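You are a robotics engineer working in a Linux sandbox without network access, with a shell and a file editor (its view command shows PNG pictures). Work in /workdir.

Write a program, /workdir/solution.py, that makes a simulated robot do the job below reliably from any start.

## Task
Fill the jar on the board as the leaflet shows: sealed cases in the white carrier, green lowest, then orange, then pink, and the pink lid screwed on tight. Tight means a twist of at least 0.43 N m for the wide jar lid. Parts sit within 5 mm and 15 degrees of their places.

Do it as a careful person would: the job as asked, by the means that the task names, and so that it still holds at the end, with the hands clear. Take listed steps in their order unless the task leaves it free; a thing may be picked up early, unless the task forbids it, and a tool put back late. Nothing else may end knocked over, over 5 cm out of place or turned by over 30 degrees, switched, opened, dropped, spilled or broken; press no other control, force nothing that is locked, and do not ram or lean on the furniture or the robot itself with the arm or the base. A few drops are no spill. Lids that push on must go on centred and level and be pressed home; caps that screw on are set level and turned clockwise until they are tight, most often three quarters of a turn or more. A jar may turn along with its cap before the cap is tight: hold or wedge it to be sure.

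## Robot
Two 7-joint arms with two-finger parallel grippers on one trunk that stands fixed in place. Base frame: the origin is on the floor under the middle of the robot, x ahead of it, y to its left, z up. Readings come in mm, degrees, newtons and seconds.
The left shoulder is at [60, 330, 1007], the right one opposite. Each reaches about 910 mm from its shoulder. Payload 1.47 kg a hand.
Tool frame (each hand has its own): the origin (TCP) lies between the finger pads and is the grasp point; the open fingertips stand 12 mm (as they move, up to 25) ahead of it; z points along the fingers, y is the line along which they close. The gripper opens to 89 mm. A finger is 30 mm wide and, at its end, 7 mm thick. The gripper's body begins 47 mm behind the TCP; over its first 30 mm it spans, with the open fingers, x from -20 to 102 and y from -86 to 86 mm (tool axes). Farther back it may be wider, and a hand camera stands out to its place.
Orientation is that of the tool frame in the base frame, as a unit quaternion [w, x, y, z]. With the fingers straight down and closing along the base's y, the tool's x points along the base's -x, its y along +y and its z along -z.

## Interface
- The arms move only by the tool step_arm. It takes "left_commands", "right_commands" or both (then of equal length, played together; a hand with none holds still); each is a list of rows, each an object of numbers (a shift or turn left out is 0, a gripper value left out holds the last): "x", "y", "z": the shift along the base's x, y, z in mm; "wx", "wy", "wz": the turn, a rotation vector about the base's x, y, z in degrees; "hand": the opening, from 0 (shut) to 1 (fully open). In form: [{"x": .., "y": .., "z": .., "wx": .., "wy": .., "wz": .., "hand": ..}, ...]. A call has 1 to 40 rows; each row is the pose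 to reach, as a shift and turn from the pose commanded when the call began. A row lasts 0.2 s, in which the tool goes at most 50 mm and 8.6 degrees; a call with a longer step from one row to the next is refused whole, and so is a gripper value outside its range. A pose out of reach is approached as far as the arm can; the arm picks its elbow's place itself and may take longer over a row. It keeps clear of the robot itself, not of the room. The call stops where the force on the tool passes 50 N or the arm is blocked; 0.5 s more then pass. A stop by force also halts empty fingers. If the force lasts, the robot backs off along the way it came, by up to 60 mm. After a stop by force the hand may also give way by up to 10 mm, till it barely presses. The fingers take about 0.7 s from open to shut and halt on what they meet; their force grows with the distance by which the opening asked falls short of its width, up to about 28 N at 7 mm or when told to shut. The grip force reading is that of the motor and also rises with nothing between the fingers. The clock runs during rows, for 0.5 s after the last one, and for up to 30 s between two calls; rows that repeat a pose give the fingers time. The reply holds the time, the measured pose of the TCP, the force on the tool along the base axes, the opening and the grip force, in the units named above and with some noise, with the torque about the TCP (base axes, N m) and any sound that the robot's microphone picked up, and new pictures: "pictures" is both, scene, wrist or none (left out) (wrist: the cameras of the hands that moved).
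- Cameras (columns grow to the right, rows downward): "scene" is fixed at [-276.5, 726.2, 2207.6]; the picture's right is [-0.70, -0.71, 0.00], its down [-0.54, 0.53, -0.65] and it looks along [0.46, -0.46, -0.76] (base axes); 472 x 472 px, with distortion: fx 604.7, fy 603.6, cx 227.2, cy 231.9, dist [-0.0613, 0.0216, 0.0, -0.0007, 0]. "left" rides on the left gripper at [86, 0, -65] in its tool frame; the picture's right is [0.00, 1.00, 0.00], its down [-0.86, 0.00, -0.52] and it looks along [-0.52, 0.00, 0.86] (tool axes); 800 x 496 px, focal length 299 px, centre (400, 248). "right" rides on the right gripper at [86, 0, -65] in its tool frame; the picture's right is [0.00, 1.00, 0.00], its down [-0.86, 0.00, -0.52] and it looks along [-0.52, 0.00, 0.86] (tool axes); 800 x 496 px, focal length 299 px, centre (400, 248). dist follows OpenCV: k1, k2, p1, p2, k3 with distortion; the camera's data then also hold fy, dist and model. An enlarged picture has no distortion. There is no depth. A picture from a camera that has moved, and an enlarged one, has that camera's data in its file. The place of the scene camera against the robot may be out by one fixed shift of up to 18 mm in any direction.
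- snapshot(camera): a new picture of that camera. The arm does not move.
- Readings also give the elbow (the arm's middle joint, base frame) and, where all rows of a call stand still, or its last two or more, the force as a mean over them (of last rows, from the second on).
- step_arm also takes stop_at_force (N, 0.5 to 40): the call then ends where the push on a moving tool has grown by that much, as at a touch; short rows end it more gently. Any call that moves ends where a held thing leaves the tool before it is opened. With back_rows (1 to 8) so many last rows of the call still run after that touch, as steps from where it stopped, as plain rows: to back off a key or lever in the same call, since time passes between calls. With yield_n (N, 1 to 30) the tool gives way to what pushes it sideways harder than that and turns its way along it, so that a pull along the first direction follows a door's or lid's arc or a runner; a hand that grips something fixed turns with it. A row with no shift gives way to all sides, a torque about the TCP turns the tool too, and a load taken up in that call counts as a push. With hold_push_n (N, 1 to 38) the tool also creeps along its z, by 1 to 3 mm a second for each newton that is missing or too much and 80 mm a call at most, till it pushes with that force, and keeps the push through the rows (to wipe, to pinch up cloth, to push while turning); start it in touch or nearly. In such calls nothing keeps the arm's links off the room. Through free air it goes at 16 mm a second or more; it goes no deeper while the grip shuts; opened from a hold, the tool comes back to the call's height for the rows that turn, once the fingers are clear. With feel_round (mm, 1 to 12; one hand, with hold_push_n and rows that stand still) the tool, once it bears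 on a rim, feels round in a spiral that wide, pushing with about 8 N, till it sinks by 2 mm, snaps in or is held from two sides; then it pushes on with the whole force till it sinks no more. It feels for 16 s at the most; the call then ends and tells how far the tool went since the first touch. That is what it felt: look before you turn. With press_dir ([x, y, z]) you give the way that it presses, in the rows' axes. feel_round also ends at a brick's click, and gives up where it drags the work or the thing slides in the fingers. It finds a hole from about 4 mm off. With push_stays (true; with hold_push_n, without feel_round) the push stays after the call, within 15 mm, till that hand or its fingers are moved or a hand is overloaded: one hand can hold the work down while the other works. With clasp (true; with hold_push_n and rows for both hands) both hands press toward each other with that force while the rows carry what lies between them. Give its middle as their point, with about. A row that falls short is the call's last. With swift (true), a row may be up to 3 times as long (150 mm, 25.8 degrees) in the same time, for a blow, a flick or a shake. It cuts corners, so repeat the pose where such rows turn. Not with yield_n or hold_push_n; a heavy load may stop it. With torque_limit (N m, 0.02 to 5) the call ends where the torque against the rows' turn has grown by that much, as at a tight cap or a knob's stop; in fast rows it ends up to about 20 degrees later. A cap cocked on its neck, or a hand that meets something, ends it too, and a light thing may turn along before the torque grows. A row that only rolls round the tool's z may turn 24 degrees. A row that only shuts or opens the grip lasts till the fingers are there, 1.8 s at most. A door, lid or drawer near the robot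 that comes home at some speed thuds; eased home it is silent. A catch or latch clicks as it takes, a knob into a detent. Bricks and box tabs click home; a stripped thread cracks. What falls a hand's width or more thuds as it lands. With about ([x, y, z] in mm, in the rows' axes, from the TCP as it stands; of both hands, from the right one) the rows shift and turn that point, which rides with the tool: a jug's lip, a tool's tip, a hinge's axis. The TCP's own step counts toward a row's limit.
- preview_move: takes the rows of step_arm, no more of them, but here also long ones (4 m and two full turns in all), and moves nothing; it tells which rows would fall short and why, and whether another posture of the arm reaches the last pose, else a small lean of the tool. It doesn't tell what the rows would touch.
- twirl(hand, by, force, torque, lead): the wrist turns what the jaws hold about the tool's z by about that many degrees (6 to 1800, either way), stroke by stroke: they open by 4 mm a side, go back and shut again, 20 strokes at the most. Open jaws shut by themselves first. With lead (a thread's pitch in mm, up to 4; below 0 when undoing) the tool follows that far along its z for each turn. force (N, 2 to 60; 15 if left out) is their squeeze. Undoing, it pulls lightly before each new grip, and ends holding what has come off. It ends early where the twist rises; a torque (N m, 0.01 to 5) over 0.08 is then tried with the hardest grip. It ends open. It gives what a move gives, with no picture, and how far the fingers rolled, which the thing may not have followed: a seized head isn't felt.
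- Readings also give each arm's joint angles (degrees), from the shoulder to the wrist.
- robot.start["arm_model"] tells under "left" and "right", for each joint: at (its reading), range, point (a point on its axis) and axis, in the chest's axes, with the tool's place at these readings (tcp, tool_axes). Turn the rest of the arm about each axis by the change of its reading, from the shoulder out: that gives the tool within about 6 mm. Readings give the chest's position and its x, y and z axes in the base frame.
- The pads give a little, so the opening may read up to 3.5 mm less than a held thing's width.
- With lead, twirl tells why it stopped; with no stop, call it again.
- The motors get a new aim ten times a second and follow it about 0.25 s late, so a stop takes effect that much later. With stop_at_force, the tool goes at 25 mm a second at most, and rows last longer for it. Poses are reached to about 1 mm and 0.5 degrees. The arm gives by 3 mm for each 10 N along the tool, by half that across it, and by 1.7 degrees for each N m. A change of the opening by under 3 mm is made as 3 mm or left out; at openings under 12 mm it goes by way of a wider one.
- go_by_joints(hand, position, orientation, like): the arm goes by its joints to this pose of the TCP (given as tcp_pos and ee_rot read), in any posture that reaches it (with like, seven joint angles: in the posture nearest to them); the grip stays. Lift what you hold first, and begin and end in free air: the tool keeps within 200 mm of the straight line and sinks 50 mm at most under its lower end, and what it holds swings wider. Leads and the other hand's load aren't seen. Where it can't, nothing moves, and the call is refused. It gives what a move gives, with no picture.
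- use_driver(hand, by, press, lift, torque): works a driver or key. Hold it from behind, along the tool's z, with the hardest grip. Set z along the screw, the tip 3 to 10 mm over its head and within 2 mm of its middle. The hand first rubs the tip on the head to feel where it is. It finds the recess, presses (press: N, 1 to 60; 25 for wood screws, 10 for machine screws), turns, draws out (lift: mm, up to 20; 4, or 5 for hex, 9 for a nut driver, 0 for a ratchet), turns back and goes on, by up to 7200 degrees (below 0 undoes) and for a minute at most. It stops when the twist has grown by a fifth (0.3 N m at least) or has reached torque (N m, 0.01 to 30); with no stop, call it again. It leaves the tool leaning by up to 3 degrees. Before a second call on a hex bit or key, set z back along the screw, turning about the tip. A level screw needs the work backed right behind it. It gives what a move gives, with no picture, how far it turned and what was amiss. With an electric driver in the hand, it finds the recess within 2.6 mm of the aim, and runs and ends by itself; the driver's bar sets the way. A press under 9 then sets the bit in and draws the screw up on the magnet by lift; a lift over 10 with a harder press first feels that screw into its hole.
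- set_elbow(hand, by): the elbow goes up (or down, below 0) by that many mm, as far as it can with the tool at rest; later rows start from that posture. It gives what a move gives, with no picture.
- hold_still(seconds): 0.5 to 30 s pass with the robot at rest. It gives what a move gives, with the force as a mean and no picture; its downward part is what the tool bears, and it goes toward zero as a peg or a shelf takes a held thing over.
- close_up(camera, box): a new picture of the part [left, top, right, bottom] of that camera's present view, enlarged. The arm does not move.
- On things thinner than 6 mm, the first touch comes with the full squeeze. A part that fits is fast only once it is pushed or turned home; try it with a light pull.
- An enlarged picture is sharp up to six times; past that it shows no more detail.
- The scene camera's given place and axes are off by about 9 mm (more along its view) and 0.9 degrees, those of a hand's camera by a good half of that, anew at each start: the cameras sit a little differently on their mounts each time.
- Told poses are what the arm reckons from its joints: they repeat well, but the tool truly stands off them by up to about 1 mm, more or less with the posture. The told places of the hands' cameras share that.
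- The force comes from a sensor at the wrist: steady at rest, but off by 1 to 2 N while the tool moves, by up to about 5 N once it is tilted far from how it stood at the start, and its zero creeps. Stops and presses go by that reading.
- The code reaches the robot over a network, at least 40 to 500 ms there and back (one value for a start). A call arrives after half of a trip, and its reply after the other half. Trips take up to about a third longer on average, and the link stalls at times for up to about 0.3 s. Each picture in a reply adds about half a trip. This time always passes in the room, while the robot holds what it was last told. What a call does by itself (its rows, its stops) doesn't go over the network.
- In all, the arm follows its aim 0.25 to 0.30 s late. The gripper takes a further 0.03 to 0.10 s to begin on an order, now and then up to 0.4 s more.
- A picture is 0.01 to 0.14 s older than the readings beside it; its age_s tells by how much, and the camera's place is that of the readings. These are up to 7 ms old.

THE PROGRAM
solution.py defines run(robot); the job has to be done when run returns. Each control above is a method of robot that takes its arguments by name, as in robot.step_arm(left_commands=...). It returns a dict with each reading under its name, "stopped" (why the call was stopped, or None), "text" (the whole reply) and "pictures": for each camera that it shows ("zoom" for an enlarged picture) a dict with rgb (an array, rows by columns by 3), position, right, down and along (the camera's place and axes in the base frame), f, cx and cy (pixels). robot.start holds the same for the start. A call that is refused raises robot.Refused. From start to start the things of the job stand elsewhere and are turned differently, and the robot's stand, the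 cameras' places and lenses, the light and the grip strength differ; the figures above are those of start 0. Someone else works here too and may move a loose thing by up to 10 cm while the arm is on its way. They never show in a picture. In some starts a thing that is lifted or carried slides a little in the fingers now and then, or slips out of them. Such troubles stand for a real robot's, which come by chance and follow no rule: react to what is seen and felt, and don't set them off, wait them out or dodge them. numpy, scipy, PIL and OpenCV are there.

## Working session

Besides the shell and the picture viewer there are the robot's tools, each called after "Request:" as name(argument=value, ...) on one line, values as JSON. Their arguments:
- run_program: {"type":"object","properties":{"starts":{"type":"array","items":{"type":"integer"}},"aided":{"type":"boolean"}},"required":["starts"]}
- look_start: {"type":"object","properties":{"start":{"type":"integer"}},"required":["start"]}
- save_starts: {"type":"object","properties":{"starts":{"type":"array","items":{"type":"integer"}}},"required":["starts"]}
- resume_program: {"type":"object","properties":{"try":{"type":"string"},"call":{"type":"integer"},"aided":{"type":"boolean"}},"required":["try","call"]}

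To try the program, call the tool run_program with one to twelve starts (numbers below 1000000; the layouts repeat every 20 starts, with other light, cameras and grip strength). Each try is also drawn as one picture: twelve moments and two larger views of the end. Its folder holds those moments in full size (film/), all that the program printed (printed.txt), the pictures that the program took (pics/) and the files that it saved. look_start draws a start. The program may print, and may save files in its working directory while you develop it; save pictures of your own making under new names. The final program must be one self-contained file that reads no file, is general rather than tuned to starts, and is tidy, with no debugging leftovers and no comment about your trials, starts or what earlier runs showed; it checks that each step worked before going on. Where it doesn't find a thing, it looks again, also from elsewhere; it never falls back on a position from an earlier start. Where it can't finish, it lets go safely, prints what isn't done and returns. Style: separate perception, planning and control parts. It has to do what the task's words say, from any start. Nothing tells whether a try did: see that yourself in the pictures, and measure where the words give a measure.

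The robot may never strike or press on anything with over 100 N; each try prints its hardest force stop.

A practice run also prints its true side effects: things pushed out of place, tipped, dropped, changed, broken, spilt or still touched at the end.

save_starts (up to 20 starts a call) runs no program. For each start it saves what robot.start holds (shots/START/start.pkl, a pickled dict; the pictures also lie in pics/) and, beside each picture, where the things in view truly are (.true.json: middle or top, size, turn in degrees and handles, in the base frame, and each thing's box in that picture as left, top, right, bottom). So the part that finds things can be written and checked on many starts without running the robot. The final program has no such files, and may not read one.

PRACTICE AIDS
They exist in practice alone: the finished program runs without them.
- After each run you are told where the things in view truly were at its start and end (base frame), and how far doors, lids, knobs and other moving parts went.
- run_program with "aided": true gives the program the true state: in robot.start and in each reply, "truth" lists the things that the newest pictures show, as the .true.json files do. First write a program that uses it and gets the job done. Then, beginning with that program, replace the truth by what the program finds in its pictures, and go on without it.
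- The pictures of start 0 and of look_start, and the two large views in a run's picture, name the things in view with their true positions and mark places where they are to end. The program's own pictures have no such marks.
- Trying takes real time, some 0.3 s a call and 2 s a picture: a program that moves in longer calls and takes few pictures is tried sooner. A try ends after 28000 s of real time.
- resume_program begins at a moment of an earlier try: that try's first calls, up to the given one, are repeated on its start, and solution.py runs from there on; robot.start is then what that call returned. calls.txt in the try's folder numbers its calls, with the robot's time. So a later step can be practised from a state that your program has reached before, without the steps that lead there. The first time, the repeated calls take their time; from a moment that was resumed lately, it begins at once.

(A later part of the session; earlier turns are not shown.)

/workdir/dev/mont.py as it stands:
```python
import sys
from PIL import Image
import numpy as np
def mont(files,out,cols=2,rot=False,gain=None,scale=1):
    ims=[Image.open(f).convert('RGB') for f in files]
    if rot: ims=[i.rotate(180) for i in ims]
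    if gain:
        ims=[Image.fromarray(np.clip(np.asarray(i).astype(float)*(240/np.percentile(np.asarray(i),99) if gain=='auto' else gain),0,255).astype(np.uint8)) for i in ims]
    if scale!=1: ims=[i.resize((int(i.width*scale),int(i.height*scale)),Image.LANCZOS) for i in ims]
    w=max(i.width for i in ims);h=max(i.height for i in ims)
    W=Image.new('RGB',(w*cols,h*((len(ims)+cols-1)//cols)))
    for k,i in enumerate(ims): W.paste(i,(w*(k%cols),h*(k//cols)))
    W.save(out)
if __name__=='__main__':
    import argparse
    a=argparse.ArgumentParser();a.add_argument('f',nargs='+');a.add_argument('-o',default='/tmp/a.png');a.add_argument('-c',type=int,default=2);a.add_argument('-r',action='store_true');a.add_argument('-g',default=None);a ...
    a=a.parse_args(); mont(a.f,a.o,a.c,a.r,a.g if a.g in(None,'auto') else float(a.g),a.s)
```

View /tmp/a.png

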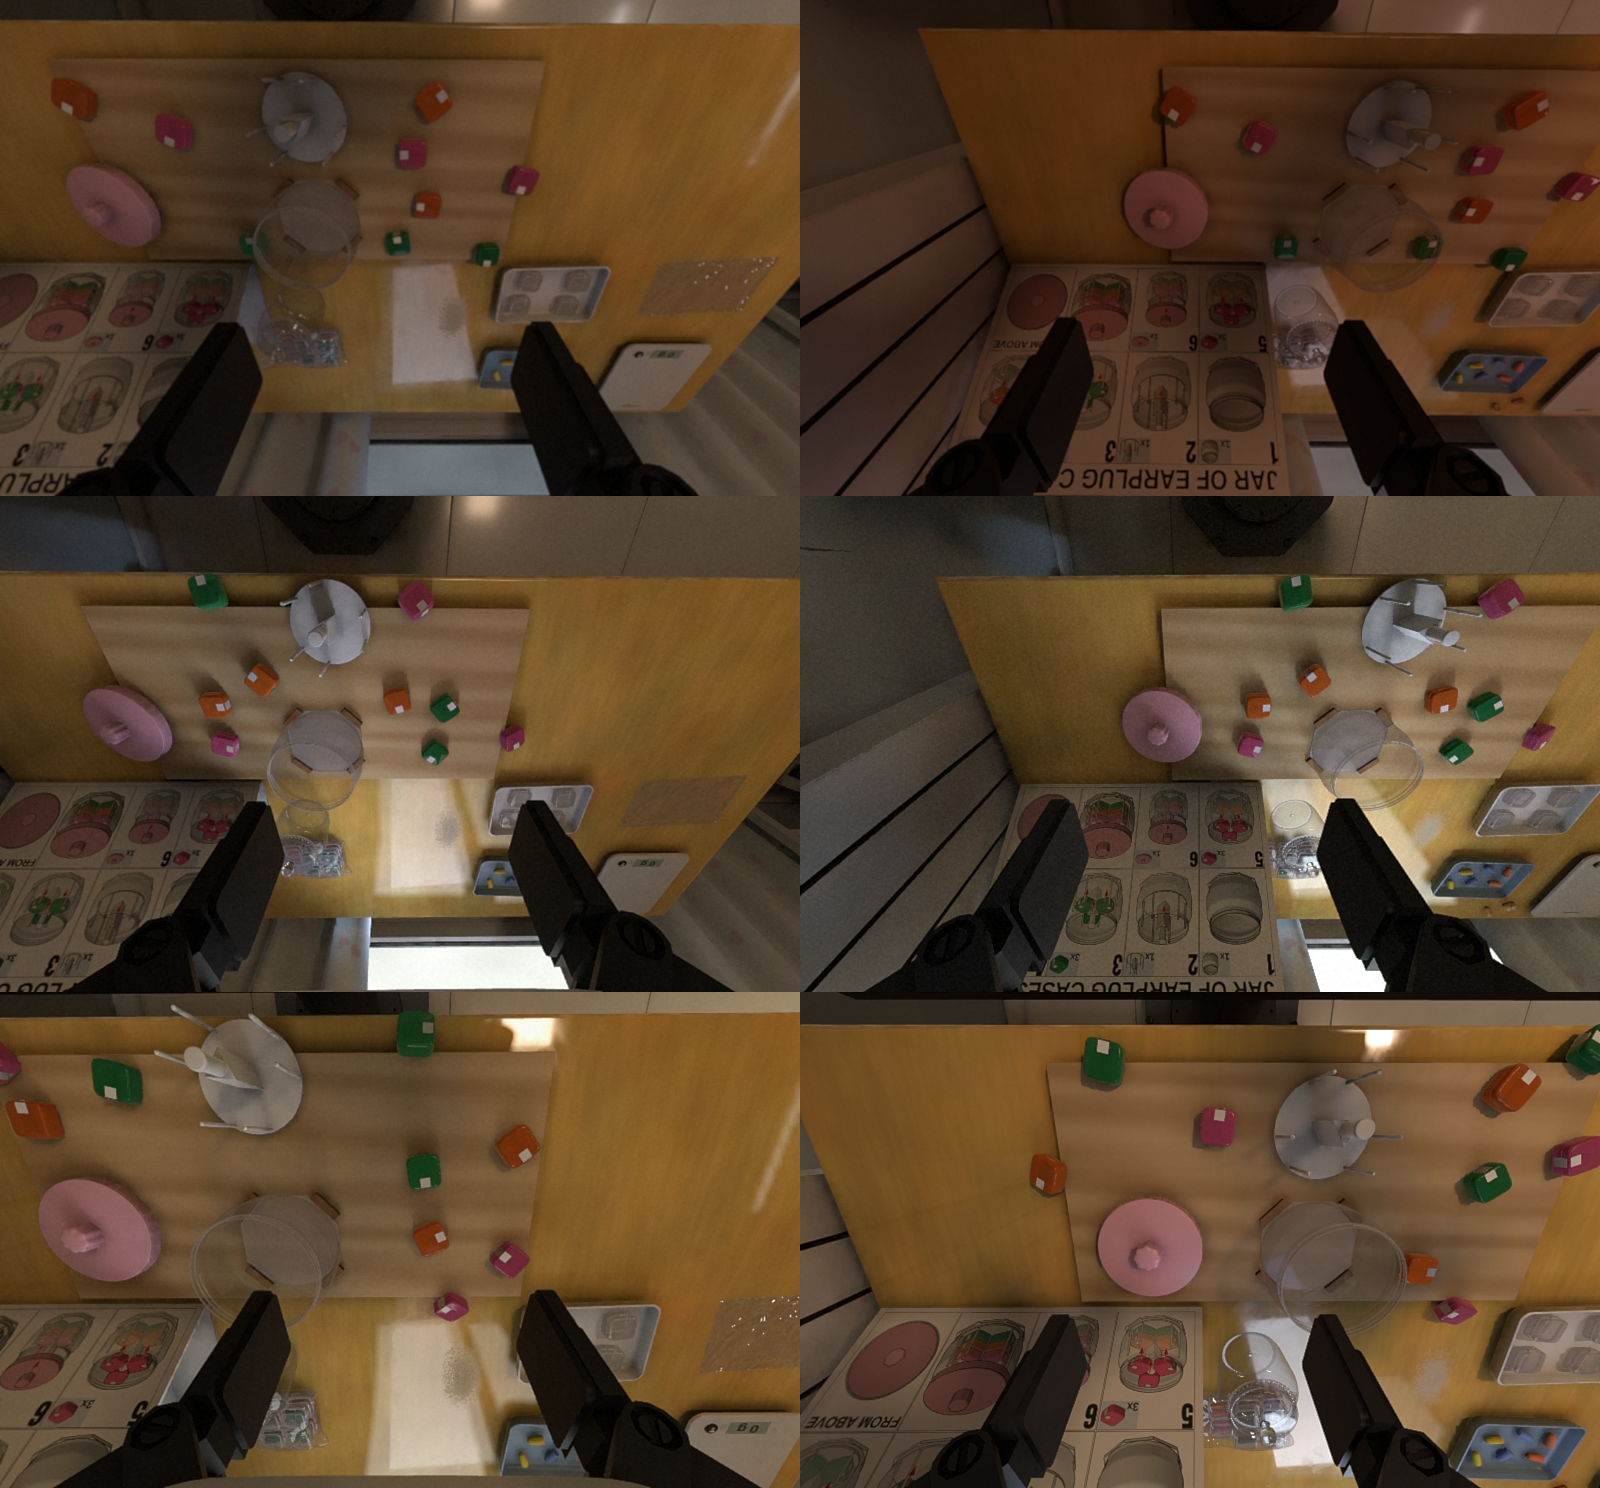

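```bash
cd /workdir; python dev/mont.py runs/009_start3/left_ba0.png runs/009_start14/right_ba3.png runs/009_start14/left_ba2.png runs/009_start25/right_ba2.png  -c 2 -g auto -o /tmp/a.png; python - <<'E'
import pickle,numpy as np
d=pickle.load(open('/workdir/dev/ba.pkl','rb'))
for k,v in d.items(): print(k,np.round(v,2))
E
cat dev/ba.py
```

```text
('runs/009_start25', 'left') [ 4.49 -0.95  8.92 -0.24  0.27  0.1 ]
('runs/009_start25', 'right') [-3.04 -1.75 -0.28  0.   -0.44 -0.42]
('runs/009_start3', 'left') [-0.61  1.8  -2.41 -0.06  0.87 -0.05]
('runs/009_start3', 'right') [-0.59  3.76 -2.62  0.08 -0.17  0.28]
('runs/009_start28', 'left') [-0.4   4.71 -1.46  0.12 -0.32  0.4 ]
('runs/009_start28', 'right') [ 2.75  1.24 -0.93  0.18 -0.07  0.67]
('runs/009_start14', 'left') [ 3.58 -3.63 -2.53  0.31  0.57 -0.5 ]
('runs/009_start14', 'right') [ 1.07 -6.02 -7.16 -0.57  0.41  0.01]
import sys,glob; sys.path.insert(0,'/workdir/dev')
from base import *
import cv2, itertools
from scipy.optimize import least_squares
np.set_printoptions(suppress=True,precision=2,linewidth=150)
def camRt(p):
    return Rot.from_matrix(np.c_[p['right'],p['down'],p['along']]).as_matrix(),np.array(p['position'],float)
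def corr(p,x):
    R,t=camRt(p); return R@Rot.from_rotvec(x[3:6],degrees=True).as_matrix(), t+R@x[:3]
def run(d,h):
    P=[pickle.load(open(f,'rb')) for f in sorted(glob.glob(f'{d}/{h}_ba*.pkl')+glob.glob(f'{d}/{h}_s*.pkl'))]
    sift=cv2.SIFT_create(4000,contrastThreshold=0.012); F=[]
    for p in P:
        g=cv2.cvtColor(p['rgb'],cv2.COLOR_RGB2GRAY).astype(np.float32); g=np.clip(255*(g/np.percentile(g,97))**0.7,0,255).astype(np.uint8)
        k,ds=sift.detectAndCompute(g,None); F.append((np.array([a.pt for a in k])+0.25,ds))
    M=[]
    for i,j in itertools.combinations(range(len(P)),2):
        m=[a for a,b in cv2.BFMatcher().knnMatch(F[i][1],F[j][1],k=2) if a.distance<0.75*b.distance]
        if m: M.append((i,j,F[i][0][[a.queryIdx for a in m]],F[j][0][[a.trainIdx for a in m]]))
    def res(x):
        out=[]
        for i,j,a,b in M:
            (Ri,ti),(Rj,tj)=corr(P[i],x),corr(P[j],x); f=298.6*(1+(x[6]/100 if len(x)>6 else 0))
            ra=np.c_[(a-[400,248])/f,np.ones(len(a))]@Ri.T; rb=np.c_[(b-[400,248])/f,np.ones(len(b))]@Rj.T
            base=(tj-ti)/np.linalg.norm(tj-ti); na=np.cross(base,ra); nb=np.cross(base,rb)
            e=(na*rb).sum(1); out.append(f*e/np.sqrt((((na@Rj)[:,:2])**2).sum(1)+(((nb@Ri)[:,:2])**2).sum(1)))
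        return np.concatenate(out)
    x=np.zeros(6)
    for s in (5,2,0.7,0.4): x=least_squares(res,x,loss='cauchy',f_scale=s).x
    r=res(x); o=least_squares(res,np.r_[x,0],loss='cauchy',f_scale=0.4).x
    print(d,h,x,'n',len(r),(np.abs(r)<1).sum(),'med',np.median(np.abs(r[np.abs(r)<2])).round(2),'withf',o)
    return x
if __name__=='__main__':
    out={}
    for d in sys.argv[1:]:
        for h in('left','right'): out[d,h]=run(d,h)
    pickle.dump(out,open('/workdir/dev/ba.pkl','wb'))
```

View /tmp/a.png

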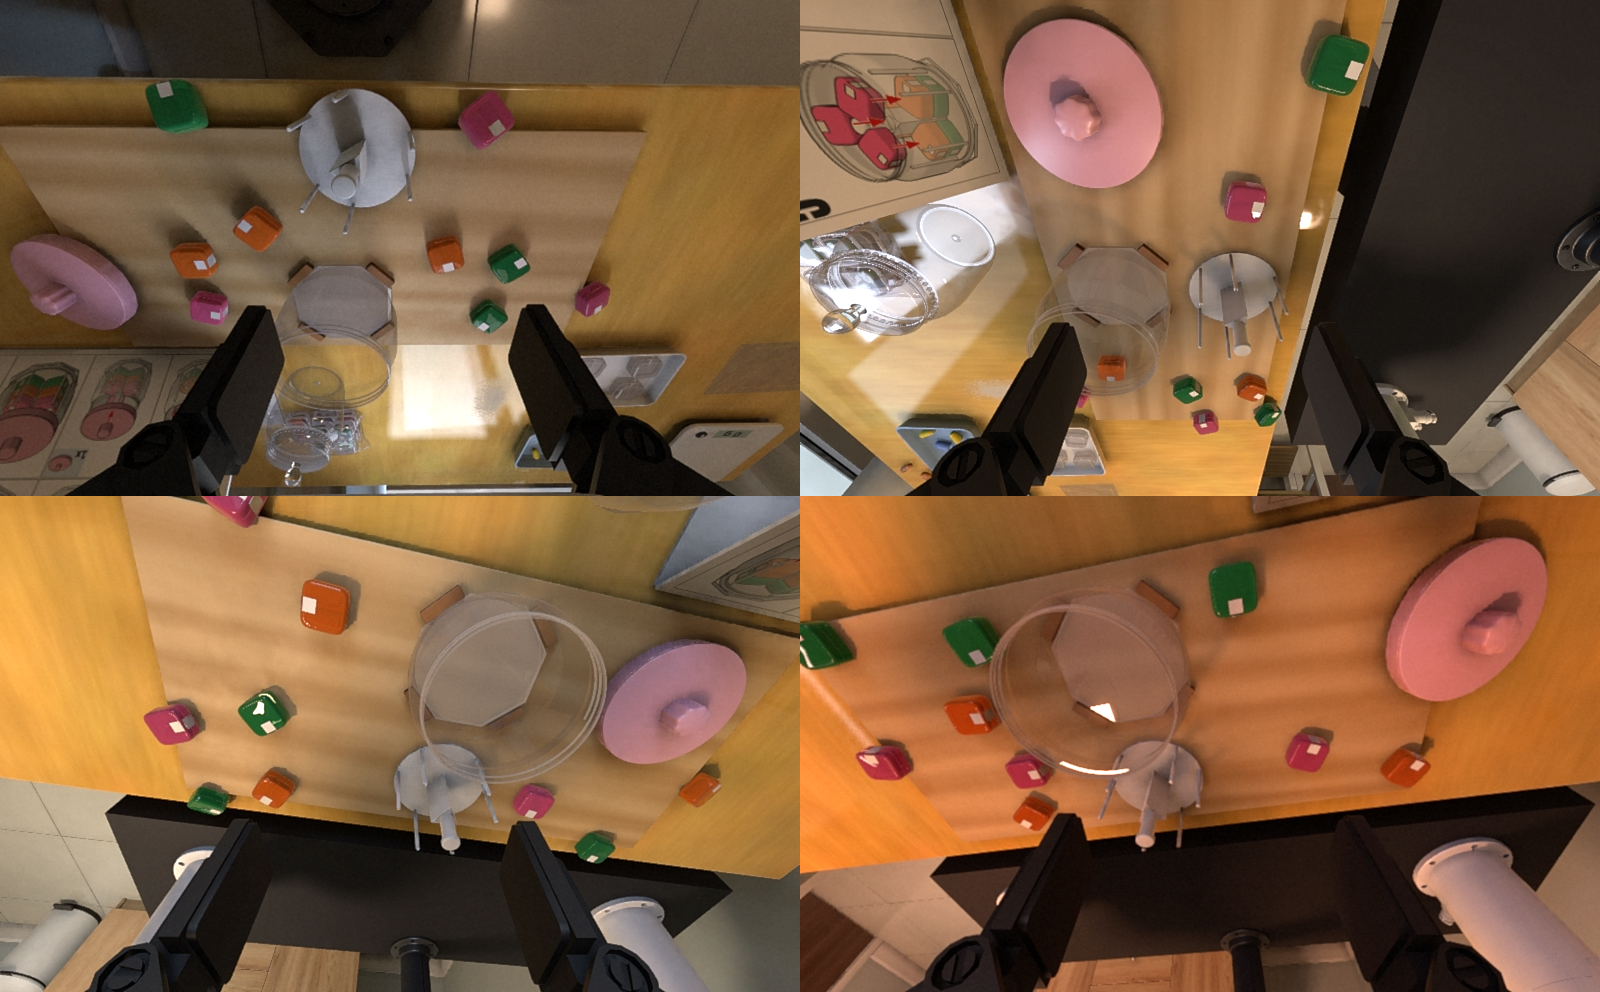

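```bash
cd /workdir; python - <<'E'
import pickle,numpy as np,cv2
from PIL import Image
ims=[]
for d,h in [('14','left'),('3','right')]:
    p=pickle.load(open(f'runs/009_start{d}/{h}_fing.pkl','rb'))
    im=p['rgb'].astype(float)/255
    im=np.clip(im**0.5*1.3,0,1)*255
    ims.append(cv2.resize(im.astype(np.uint8),None,fx=2,fy=2,interpolation=cv2.INTER_CUBIC))
    print(p['rgb'].shape,p['f'],p['cx'],p['cy'],p[h+'_open'])
Image.fromarray(np.vstack(ims)).save('/tmp/a.png')
E
```

```text
(496, 800, 3) 497.7 400.0 82.7 88.8
(496, 800, 3) 497.7 400.0 82.7 88.7
```

View /tmp/a.png

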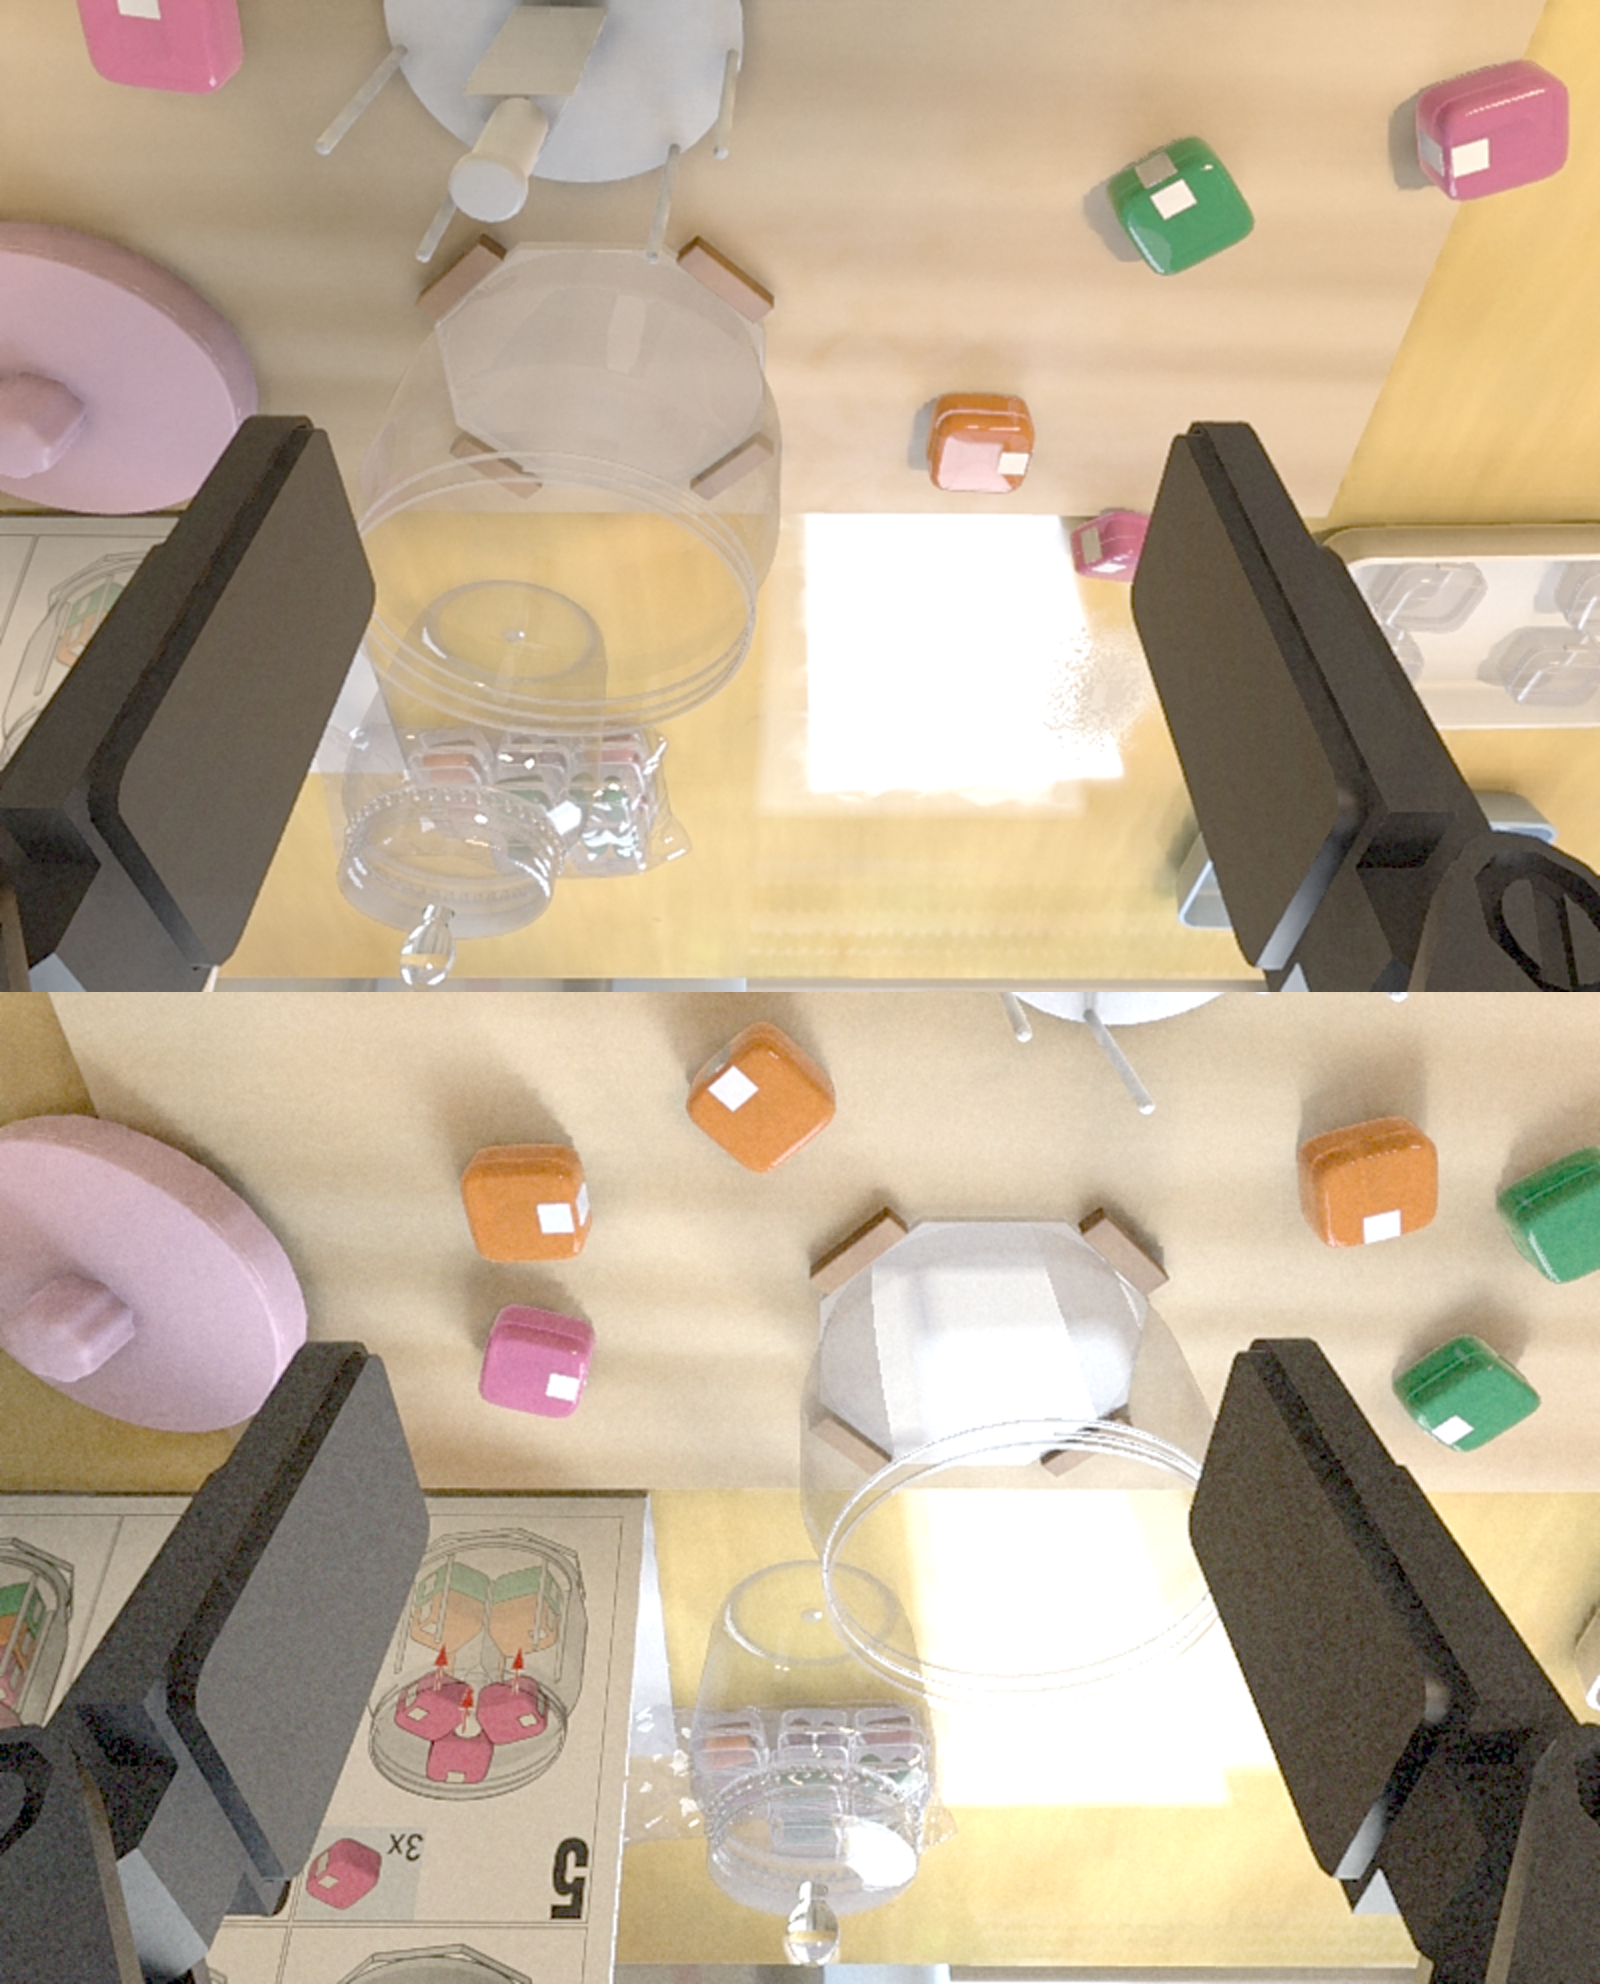

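```bash
cd /workdir; mkdir -p src; cat > src/a_geometry.py <<'E'
"""Fill the jar as the leaflet shows: carrier in, green, orange and pink cases, lid on tight.

Lengths are in mm, angles in degrees, and places in the robot's base frame unless said otherwise.
The file has five parts: geometry, perception, planning, control and the job itself.
"""
import itertools
from dataclasses import dataclass, field

import cv2
import numpy as np
from scipy import ndimage
from scipy.spatial.transform import Rotation

# =====================================================================================
# Geometry
# =====================================================================================

UP = np.array([0.0, 0.0, 1.0])


def unit(v):
    v = np.asarray(v, float)
    return v / (np.linalg.norm(v, axis=-1, keepdims=True) + 1e-12)


def wrap(angle, period=360.0):
    return (angle + period / 2) % period - period / 2


def heading(angle):
    """Level unit vector(s) at the given angle(s) from x."""
    a = np.radians(angle)
    return np.stack([np.cos(a), np.sin(a), np.zeros_like(a)], axis=-1)


def bearing(v):
    return float(np.degrees(np.arctan2(v[1], v[0])))


def turn(rotvec):
    return Rotation.from_rotvec(np.asarray(rotvec, float), degrees=True).as_matrix()


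def rotvec(matrix):
    return Rotation.from_matrix(matrix).as_rotvec(degrees=True)


class Pose:
    """A rigid frame: origin `p` and axes as the columns of `R`."""

    def __init__(self, p=(0, 0, 0), R=None):
        self.p = np.array(p, float)
        self.R = np.eye(3) if R is None else np.array(R, float)

    @staticmethod
    def level(p, yaw=0.0):
        return Pose(p, turn([0, 0, yaw]))

    def __mul__(self, other):
        return Pose(self.apply(other.p), self.R @ other.R)

    def inverse(self):
        return Pose(-self.p @ self.R, self.R.T)

    def apply(self, points):
        return np.asarray(points, float) @ self.R.T + self.p

    def local(self, points):
        return (np.asarray(points, float) - self.p) @ self.R

    def shifted(self, shift):
        return Pose(self.p + shift, self.R)

    def at_height(self, z):
        return Pose([self.p[0], self.p[1], z], self.R)

    def stepped(self, step):
        """This frame shifted by step[:3] and turned about its origin by step[3:]."""
        return Pose(self.p + step[:3], turn(step[3:6]) @ self.R)

    def step_to(self, other):
        return np.r_[other.p - self.p, rotvec(other.R @ self.R.T)]

    def levelled(self):
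        return Pose.level(self.p, self.yaw)

    @property
    def yaw(self):
        """Turn about the vertical that is left when the tilt is taken out."""
        return float(np.degrees(np.arctan2(self.R[1, 0] - self.R[0, 1], self.R[0, 0] + self.R[1, 1])))

    @property
    def tilt(self):
        return float(np.degrees(np.arccos(np.clip(self.R[2, 2], -1, 1))))
E
cat > src/c_core.py <<'E'
# =====================================================================================
# Perception: pictures and the fitting of outlines
# =====================================================================================


class View:
    """A picture and the pose of the camera that took it (x right, y down, z ahead)."""

    def __init__(self, picture, camera):
        self.camera = camera
        self.f = float(picture["f"])
        self.centre = np.array([picture["cx"], picture["cy"]], float) - 0.5
        self.rgb = np.asarray(picture["rgb"], np.float32)
        self.size = np.array(self.rgb.shape[1::-1])
        smooth = cv2.GaussianBlur(self.rgb, (0, 0), 0.8)
        self.log = np.log(smooth + 0.04 * np.percentile(smooth[::4, ::4], 90) + 1.0)

    def project(self, points):
        q = self.camera.local(points)
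        return self.centre + self.f * q[..., :2] / np.maximum(q[..., 2:], 1e-3)

    def rays(self, pixels):
        q = (np.asarray(pixels, float) - self.centre) / self.f
        return np.concatenate([q, np.ones_like(q[..., :1])], axis=-1) @ self.camera.R.T

    def on_level(self, pixels, z):
        """Where the rays through these pixels meet the height z."""
        rays = self.rays(pixels)
        return self.camera.p + rays * (z - self.camera.p[2]) / np.minimum(rays[..., 2:], -1e-3)

    def scale(self, point):
        """Pixels per mm at a point."""
        return self.f / max(self.camera.local(point)[2], 1.0)

    def shows(self, pixels, margin=2):
        return np.all((pixels >= margin) & (pixels <= self.size - 1 - margin), axis=-1)


def sample(image, pixels):
    """Bilinear samples of an image at an array of pixel places (..., 2)."""
    pixels = np.asarray(pixels, np.float32)
    flat = pixels.reshape(-1, 2)
    padded = np.zeros((-(-len(flat) // 512) * 512, 2), np.float32)
    padded[:len(flat)] = flat
    values = cv2.remap(image, padded.reshape(-1, 512, 2), None, cv2.INTER_LINEAR,
                       borderMode=cv2.BORDER_REPLICATE)
    return values.reshape(len(padded), -1)[:len(flat)].reshape(pixels.shape[:-1] + image.shape[2:])


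@dataclass
class Outline:
    """Points on the edges of a thing, in its own frame."""
    points: np.ndarray
    tangents: np.ndarray
    outward: np.ndarray   # any direction that leads from the thing across the edge
    contrast: np.ndarray  # expected change of log colour on the way out; zero if unknown

    def __getitem__(self, keep):
        return Outline(self.points[keep], self.tangents[keep], self.outward[keep], self.contrast[keep])

    def __add__(self, other):
        return Outline(*(np.concatenate([a, b]) for a, b in zip(vars(self).values(), vars(other).values())))

    def __len__(self):
        return len(self.points)


BRIGHTER = np.ones(3) / np.sqrt(3)
ANY = np.zeros(3)


def line(start, end, count, outward, contrast=ANY):
    points = np.linspace(np.array(start, float), np.array(end, float), count)
    same = np.ones((count, 1))
    return Outline(points, same * unit(points[-1] - points[0]), same * outward, same * contrast)


def circle(radius, z, count, contrast=ANY):
    angles = np.arange(count) * 360.0 / count
    return Outline(radius * heading(angles) + z * UP, heading(angles + 90), heading(angles),
                   np.ones((count, 1)) * contrast)


def joined(outlines):
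    outlines = list(outlines)
    return sum(outlines[1:], outlines[0])


def project_outline(view, pose, outline):
    """Pixel places of an outline and its outward normals in the picture."""
    pixels = view.project(pose.apply(outline.points))
    along = unit(view.project(pose.apply(outline.points + 0.05 * outline.tangents)) - pixels)
    normals = np.stack([along[:, 1], -along[:, 0]], axis=1)
    out = view.project(pose.apply(outline.points + 0.05 * outline.outward)) - pixels
    return pixels, normals * np.where((normals * out).sum(1) < 0, -1, 1)[:, None]


def find_edges(view, pixels, normals, contrast, reach, width):
    """For each point the offset (px) along its normal to the best edge, and that edge's strength."""
    spacing = max(0.5, reach / 16)
    offsets = np.arange(-round(reach / spacing) - 1, round(reach / spacing) + 2) * spacing
    sideways = np.linspace(-width, width, 5)[:, None, None, None] * (normals[:, ::-1] * [1, -1])[:, None]
    places = pixels[:, None] + offsets[:, None] * normals[:, None] + sideways
    profiles = sample(view.log, places).mean(0)
    slopes = ndimage.gaussian_filter1d(profiles, 1.4, axis=1, order=1, mode="nearest") * 3.5
    known = contrast.any(1)[:, None]
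    strength = np.where(known, (slopes * contrast[:, None]).sum(2), np.linalg.norm(slopes, axis=2))
    peaks = (strength[:, 1:-1] >= strength[:, :-2]) & (strength[:, 1:-1] >= strength[:, 2:])
    nearness = np.exp(-0.8 * (offsets[1:-1] / reach) ** 2)
    best = np.argmax(np.where(peaks, strength[:, 1:-1] * nearness, -1), axis=1) + 1
    rows = np.arange(len(best))
    before, at, after = (strength[rows, best + k] for k in (-1, 0, 1))
    vertex = np.clip(0.5 * (after - before) / (2 * at - before - after + 1e-9), -0.5, 0.5)
    return offsets[best] + vertex * spacing, np.where(peaks[rows, best - 1], np.maximum(at, 0), 0)


@dataclass
class Fit:
    pose: Pose
    support: float  # share of the outline that lies on an edge of the picture


def fit_outline(views, outline_of, pose, freedom, reaches, faint=0.08, tolerance=0.4):
    """Move a pose till the thing's outline lies on the edges of the pictures.

    outline_of(view, pose) gives the outline that a view should show. `freedom` holds the spread
    allowed for the shift and the turn about the first pose, `reaches` how far (mm) edges are sought
    in each round, and `faint` the strength below which an edge counts less.
    """
    first, support = pose, 0.0
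    stiffness = np.r_[1 / np.maximum(np.array(freedom, float), 1e-3), 1 / 0.15] ** 2
    for reach in reaches:
        rows, misses, weights = [], [], []
        for view in views:
            outline = outline_of(view, pose)
            pixels, normals = project_outline(view, pose, outline)
            seen = view.shows(pixels, 3)
            if not seen.any():
                continue
            outline, pixels, normals = outline[seen], pixels[seen], normals[seen]
            scale = view.scale(pose.apply(outline.points.mean(0)))
            offsets, strength = find_edges(view, pixels, normals, outline.contrast,
                                           max(reach * scale, 1.5), max(0.6 * scale, 1.0))
            columns = [((view.project(pose.stepped(step).apply(outline.points)) - pixels) * normals).sum(1)
                       for step in 0.01 * np.eye(6)]
            # The last column lets the whole outline swell a little, as blur makes it do.
            rows.append(np.c_[np.array(columns).T / (0.01 * scale), np.ones(len(pixels))])
            misses.append(offsets / scale)
            weights.append(strength ** 2 / (strength ** 2 + faint ** 2))
        if not rows:
            return Fit(pose, 0.0)
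        rows, misses, weights = map(np.concatenate, (rows, misses, weights))
        strayed, step = np.r_[first.step_to(pose), 0], np.zeros(7)
        for width in (reach, reach / 2, reach / 3, reach / 4, reach / 4):
            width = max(width, tolerance / 2)
            w = weights / (1 + ((misses - rows @ step) / width) ** 2) ** 2 / (2 * width) ** 2
            step = np.linalg.solve(rows.T @ (rows * w[:, None]) + np.diag(stiffness),
                                   rows.T @ (w * misses) - stiffness * strayed)
        pose = pose.stepped(step)
        support = float(np.mean(weights * np.exp(-0.5 * ((misses - rows @ step) / tolerance) ** 2)))
    return Fit(pose, support)
E
cat > dev/lib.py <<'E'
import sys,glob,pickle,os,time,json
for _f in sorted(glob.glob('/workdir/src/*.py')):
    exec(compile(open(_f).read(),_f,'exec'),globals())
from PIL import Image
np.set_printoptions(suppress=True,precision=2,linewidth=170)
def load(f): return pickle.load(open(f,'rb'))
def told(p): return Pose(p['position'],Rotation.from_matrix(np.c_[p['right'],p['down'],p['along']]).as_matrix())
def show_img(view,s=1):
    im=view.rgb; im=np.clip(255*(im/np.percentile(im,98))**0.8,0,255).astype(np.uint8)
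    return cv2.resize(im,None,fx=s,fy=s,interpolation=cv2.INTER_CUBIC) if s!=1 else im.copy()
def dots(im,px,c=(0,255,255),s=1,r=1):
    for u in px:
        if np.all(np.abs(u)<1e4): cv2.circle(im,(int(round(((u[0]+.5)*s-.5)*16)),int(round(((u[1]+.5)*s-.5)*16))),int(r*16),c,-1,cv2.LINE_AA,4)
    return im
def tile(ims,cols,out='/tmp/a.png'):
    h=max(i.shape[0] for i in ims);w=max(i.shape[1] for i in ims)
    W=np.zeros((h*((len(ims)+cols-1)//cols),w*cols,3),np.uint8)
    for k,i in enumerate(ims): W[h*(k//cols):h*(k//cols)+i.shape[0],w*(k%cols):w*(k%cols)+i.shape[1]]=i if i.ndim==3 else i[...,None]
    Image.fromarray(W).save(out)
def text(im,t,xy=(4,16),c=(255,255,0),s=0.5):
    cv2.putText(im,t,tuple(int(v) for v in xy),0,s,(0,0,0),3); cv2.putText(im,t,tuple(int(v) for v in xy),0,s,c,1); return im
E
cat > /tmp/t.py <<'E'
exec(open('/workdir/dev/lib.py').read())
ba=load('/workdir/dev/ba.pkl')
a=np.array([-0.5173,0,0.8558]); a=unit(a)
NOM=Pose([86.3,0,-64.8],np.c_[[0,1,0],np.cross(a,[0,1,0]),a])
ims=[]
for d,h in [('14','left'),('3','right')]:
    p=load(f'/workdir/runs/009_start{d}/{h}_fing.pkl'); x=ba[f'runs/009_start{d}',h]
    v=View(p,NOM*Pose(x[:3],turn(x[3:])))
    im=show_img(v,2)
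    for s in(1,-1):
        y=44.4
        for l in [line([12,s*y,12],[-12,s*y,12],10,UP),line([-15,s*y,9],[-15,s*y,-33],15,UP),line([15,s*(y+7),9],[15,s*(y+7),0],5,UP),line([8,s*(y+14),0],[8,s*(y+14),-25],10,UP),line([14,s*(y+2),11],[14,s*(y+7),11],5,UP)]:
            dots(im,v.project(l.points),s=2,r=2)
    ims.append(im[300:])
tile(ims,1)
p=load('/workdir/runs/009_start14/left_ba0.pkl'); print({k:v for k,v in p.items() if k not in('rgb','truth')})
E
python /tmp/t.py
```

```text
{'position': array([ 195.5,  119.3, 1027.5]), 'right': array([-0.,  1.,  0.]), 'down': array([0.85, 0.  , 0.52]), 'along': array([ 0.52,  0.  , -0.85]), 'f': 298.6, 'cx': 400.0, 'cy': 248.0, 'age_s': 0.043, 'left_p': [281.7, 120.1, 962.9], 'left_q': [0.002, -0.002, 1.0, 0.002], 'left_open': 88.8, 'right_p': [300.1, -350.2, 1099.7], 'right_q': [0.001, 0.215, 0.977, -0.001], 'right_open': 88.8, 'cam': 'left'}
```

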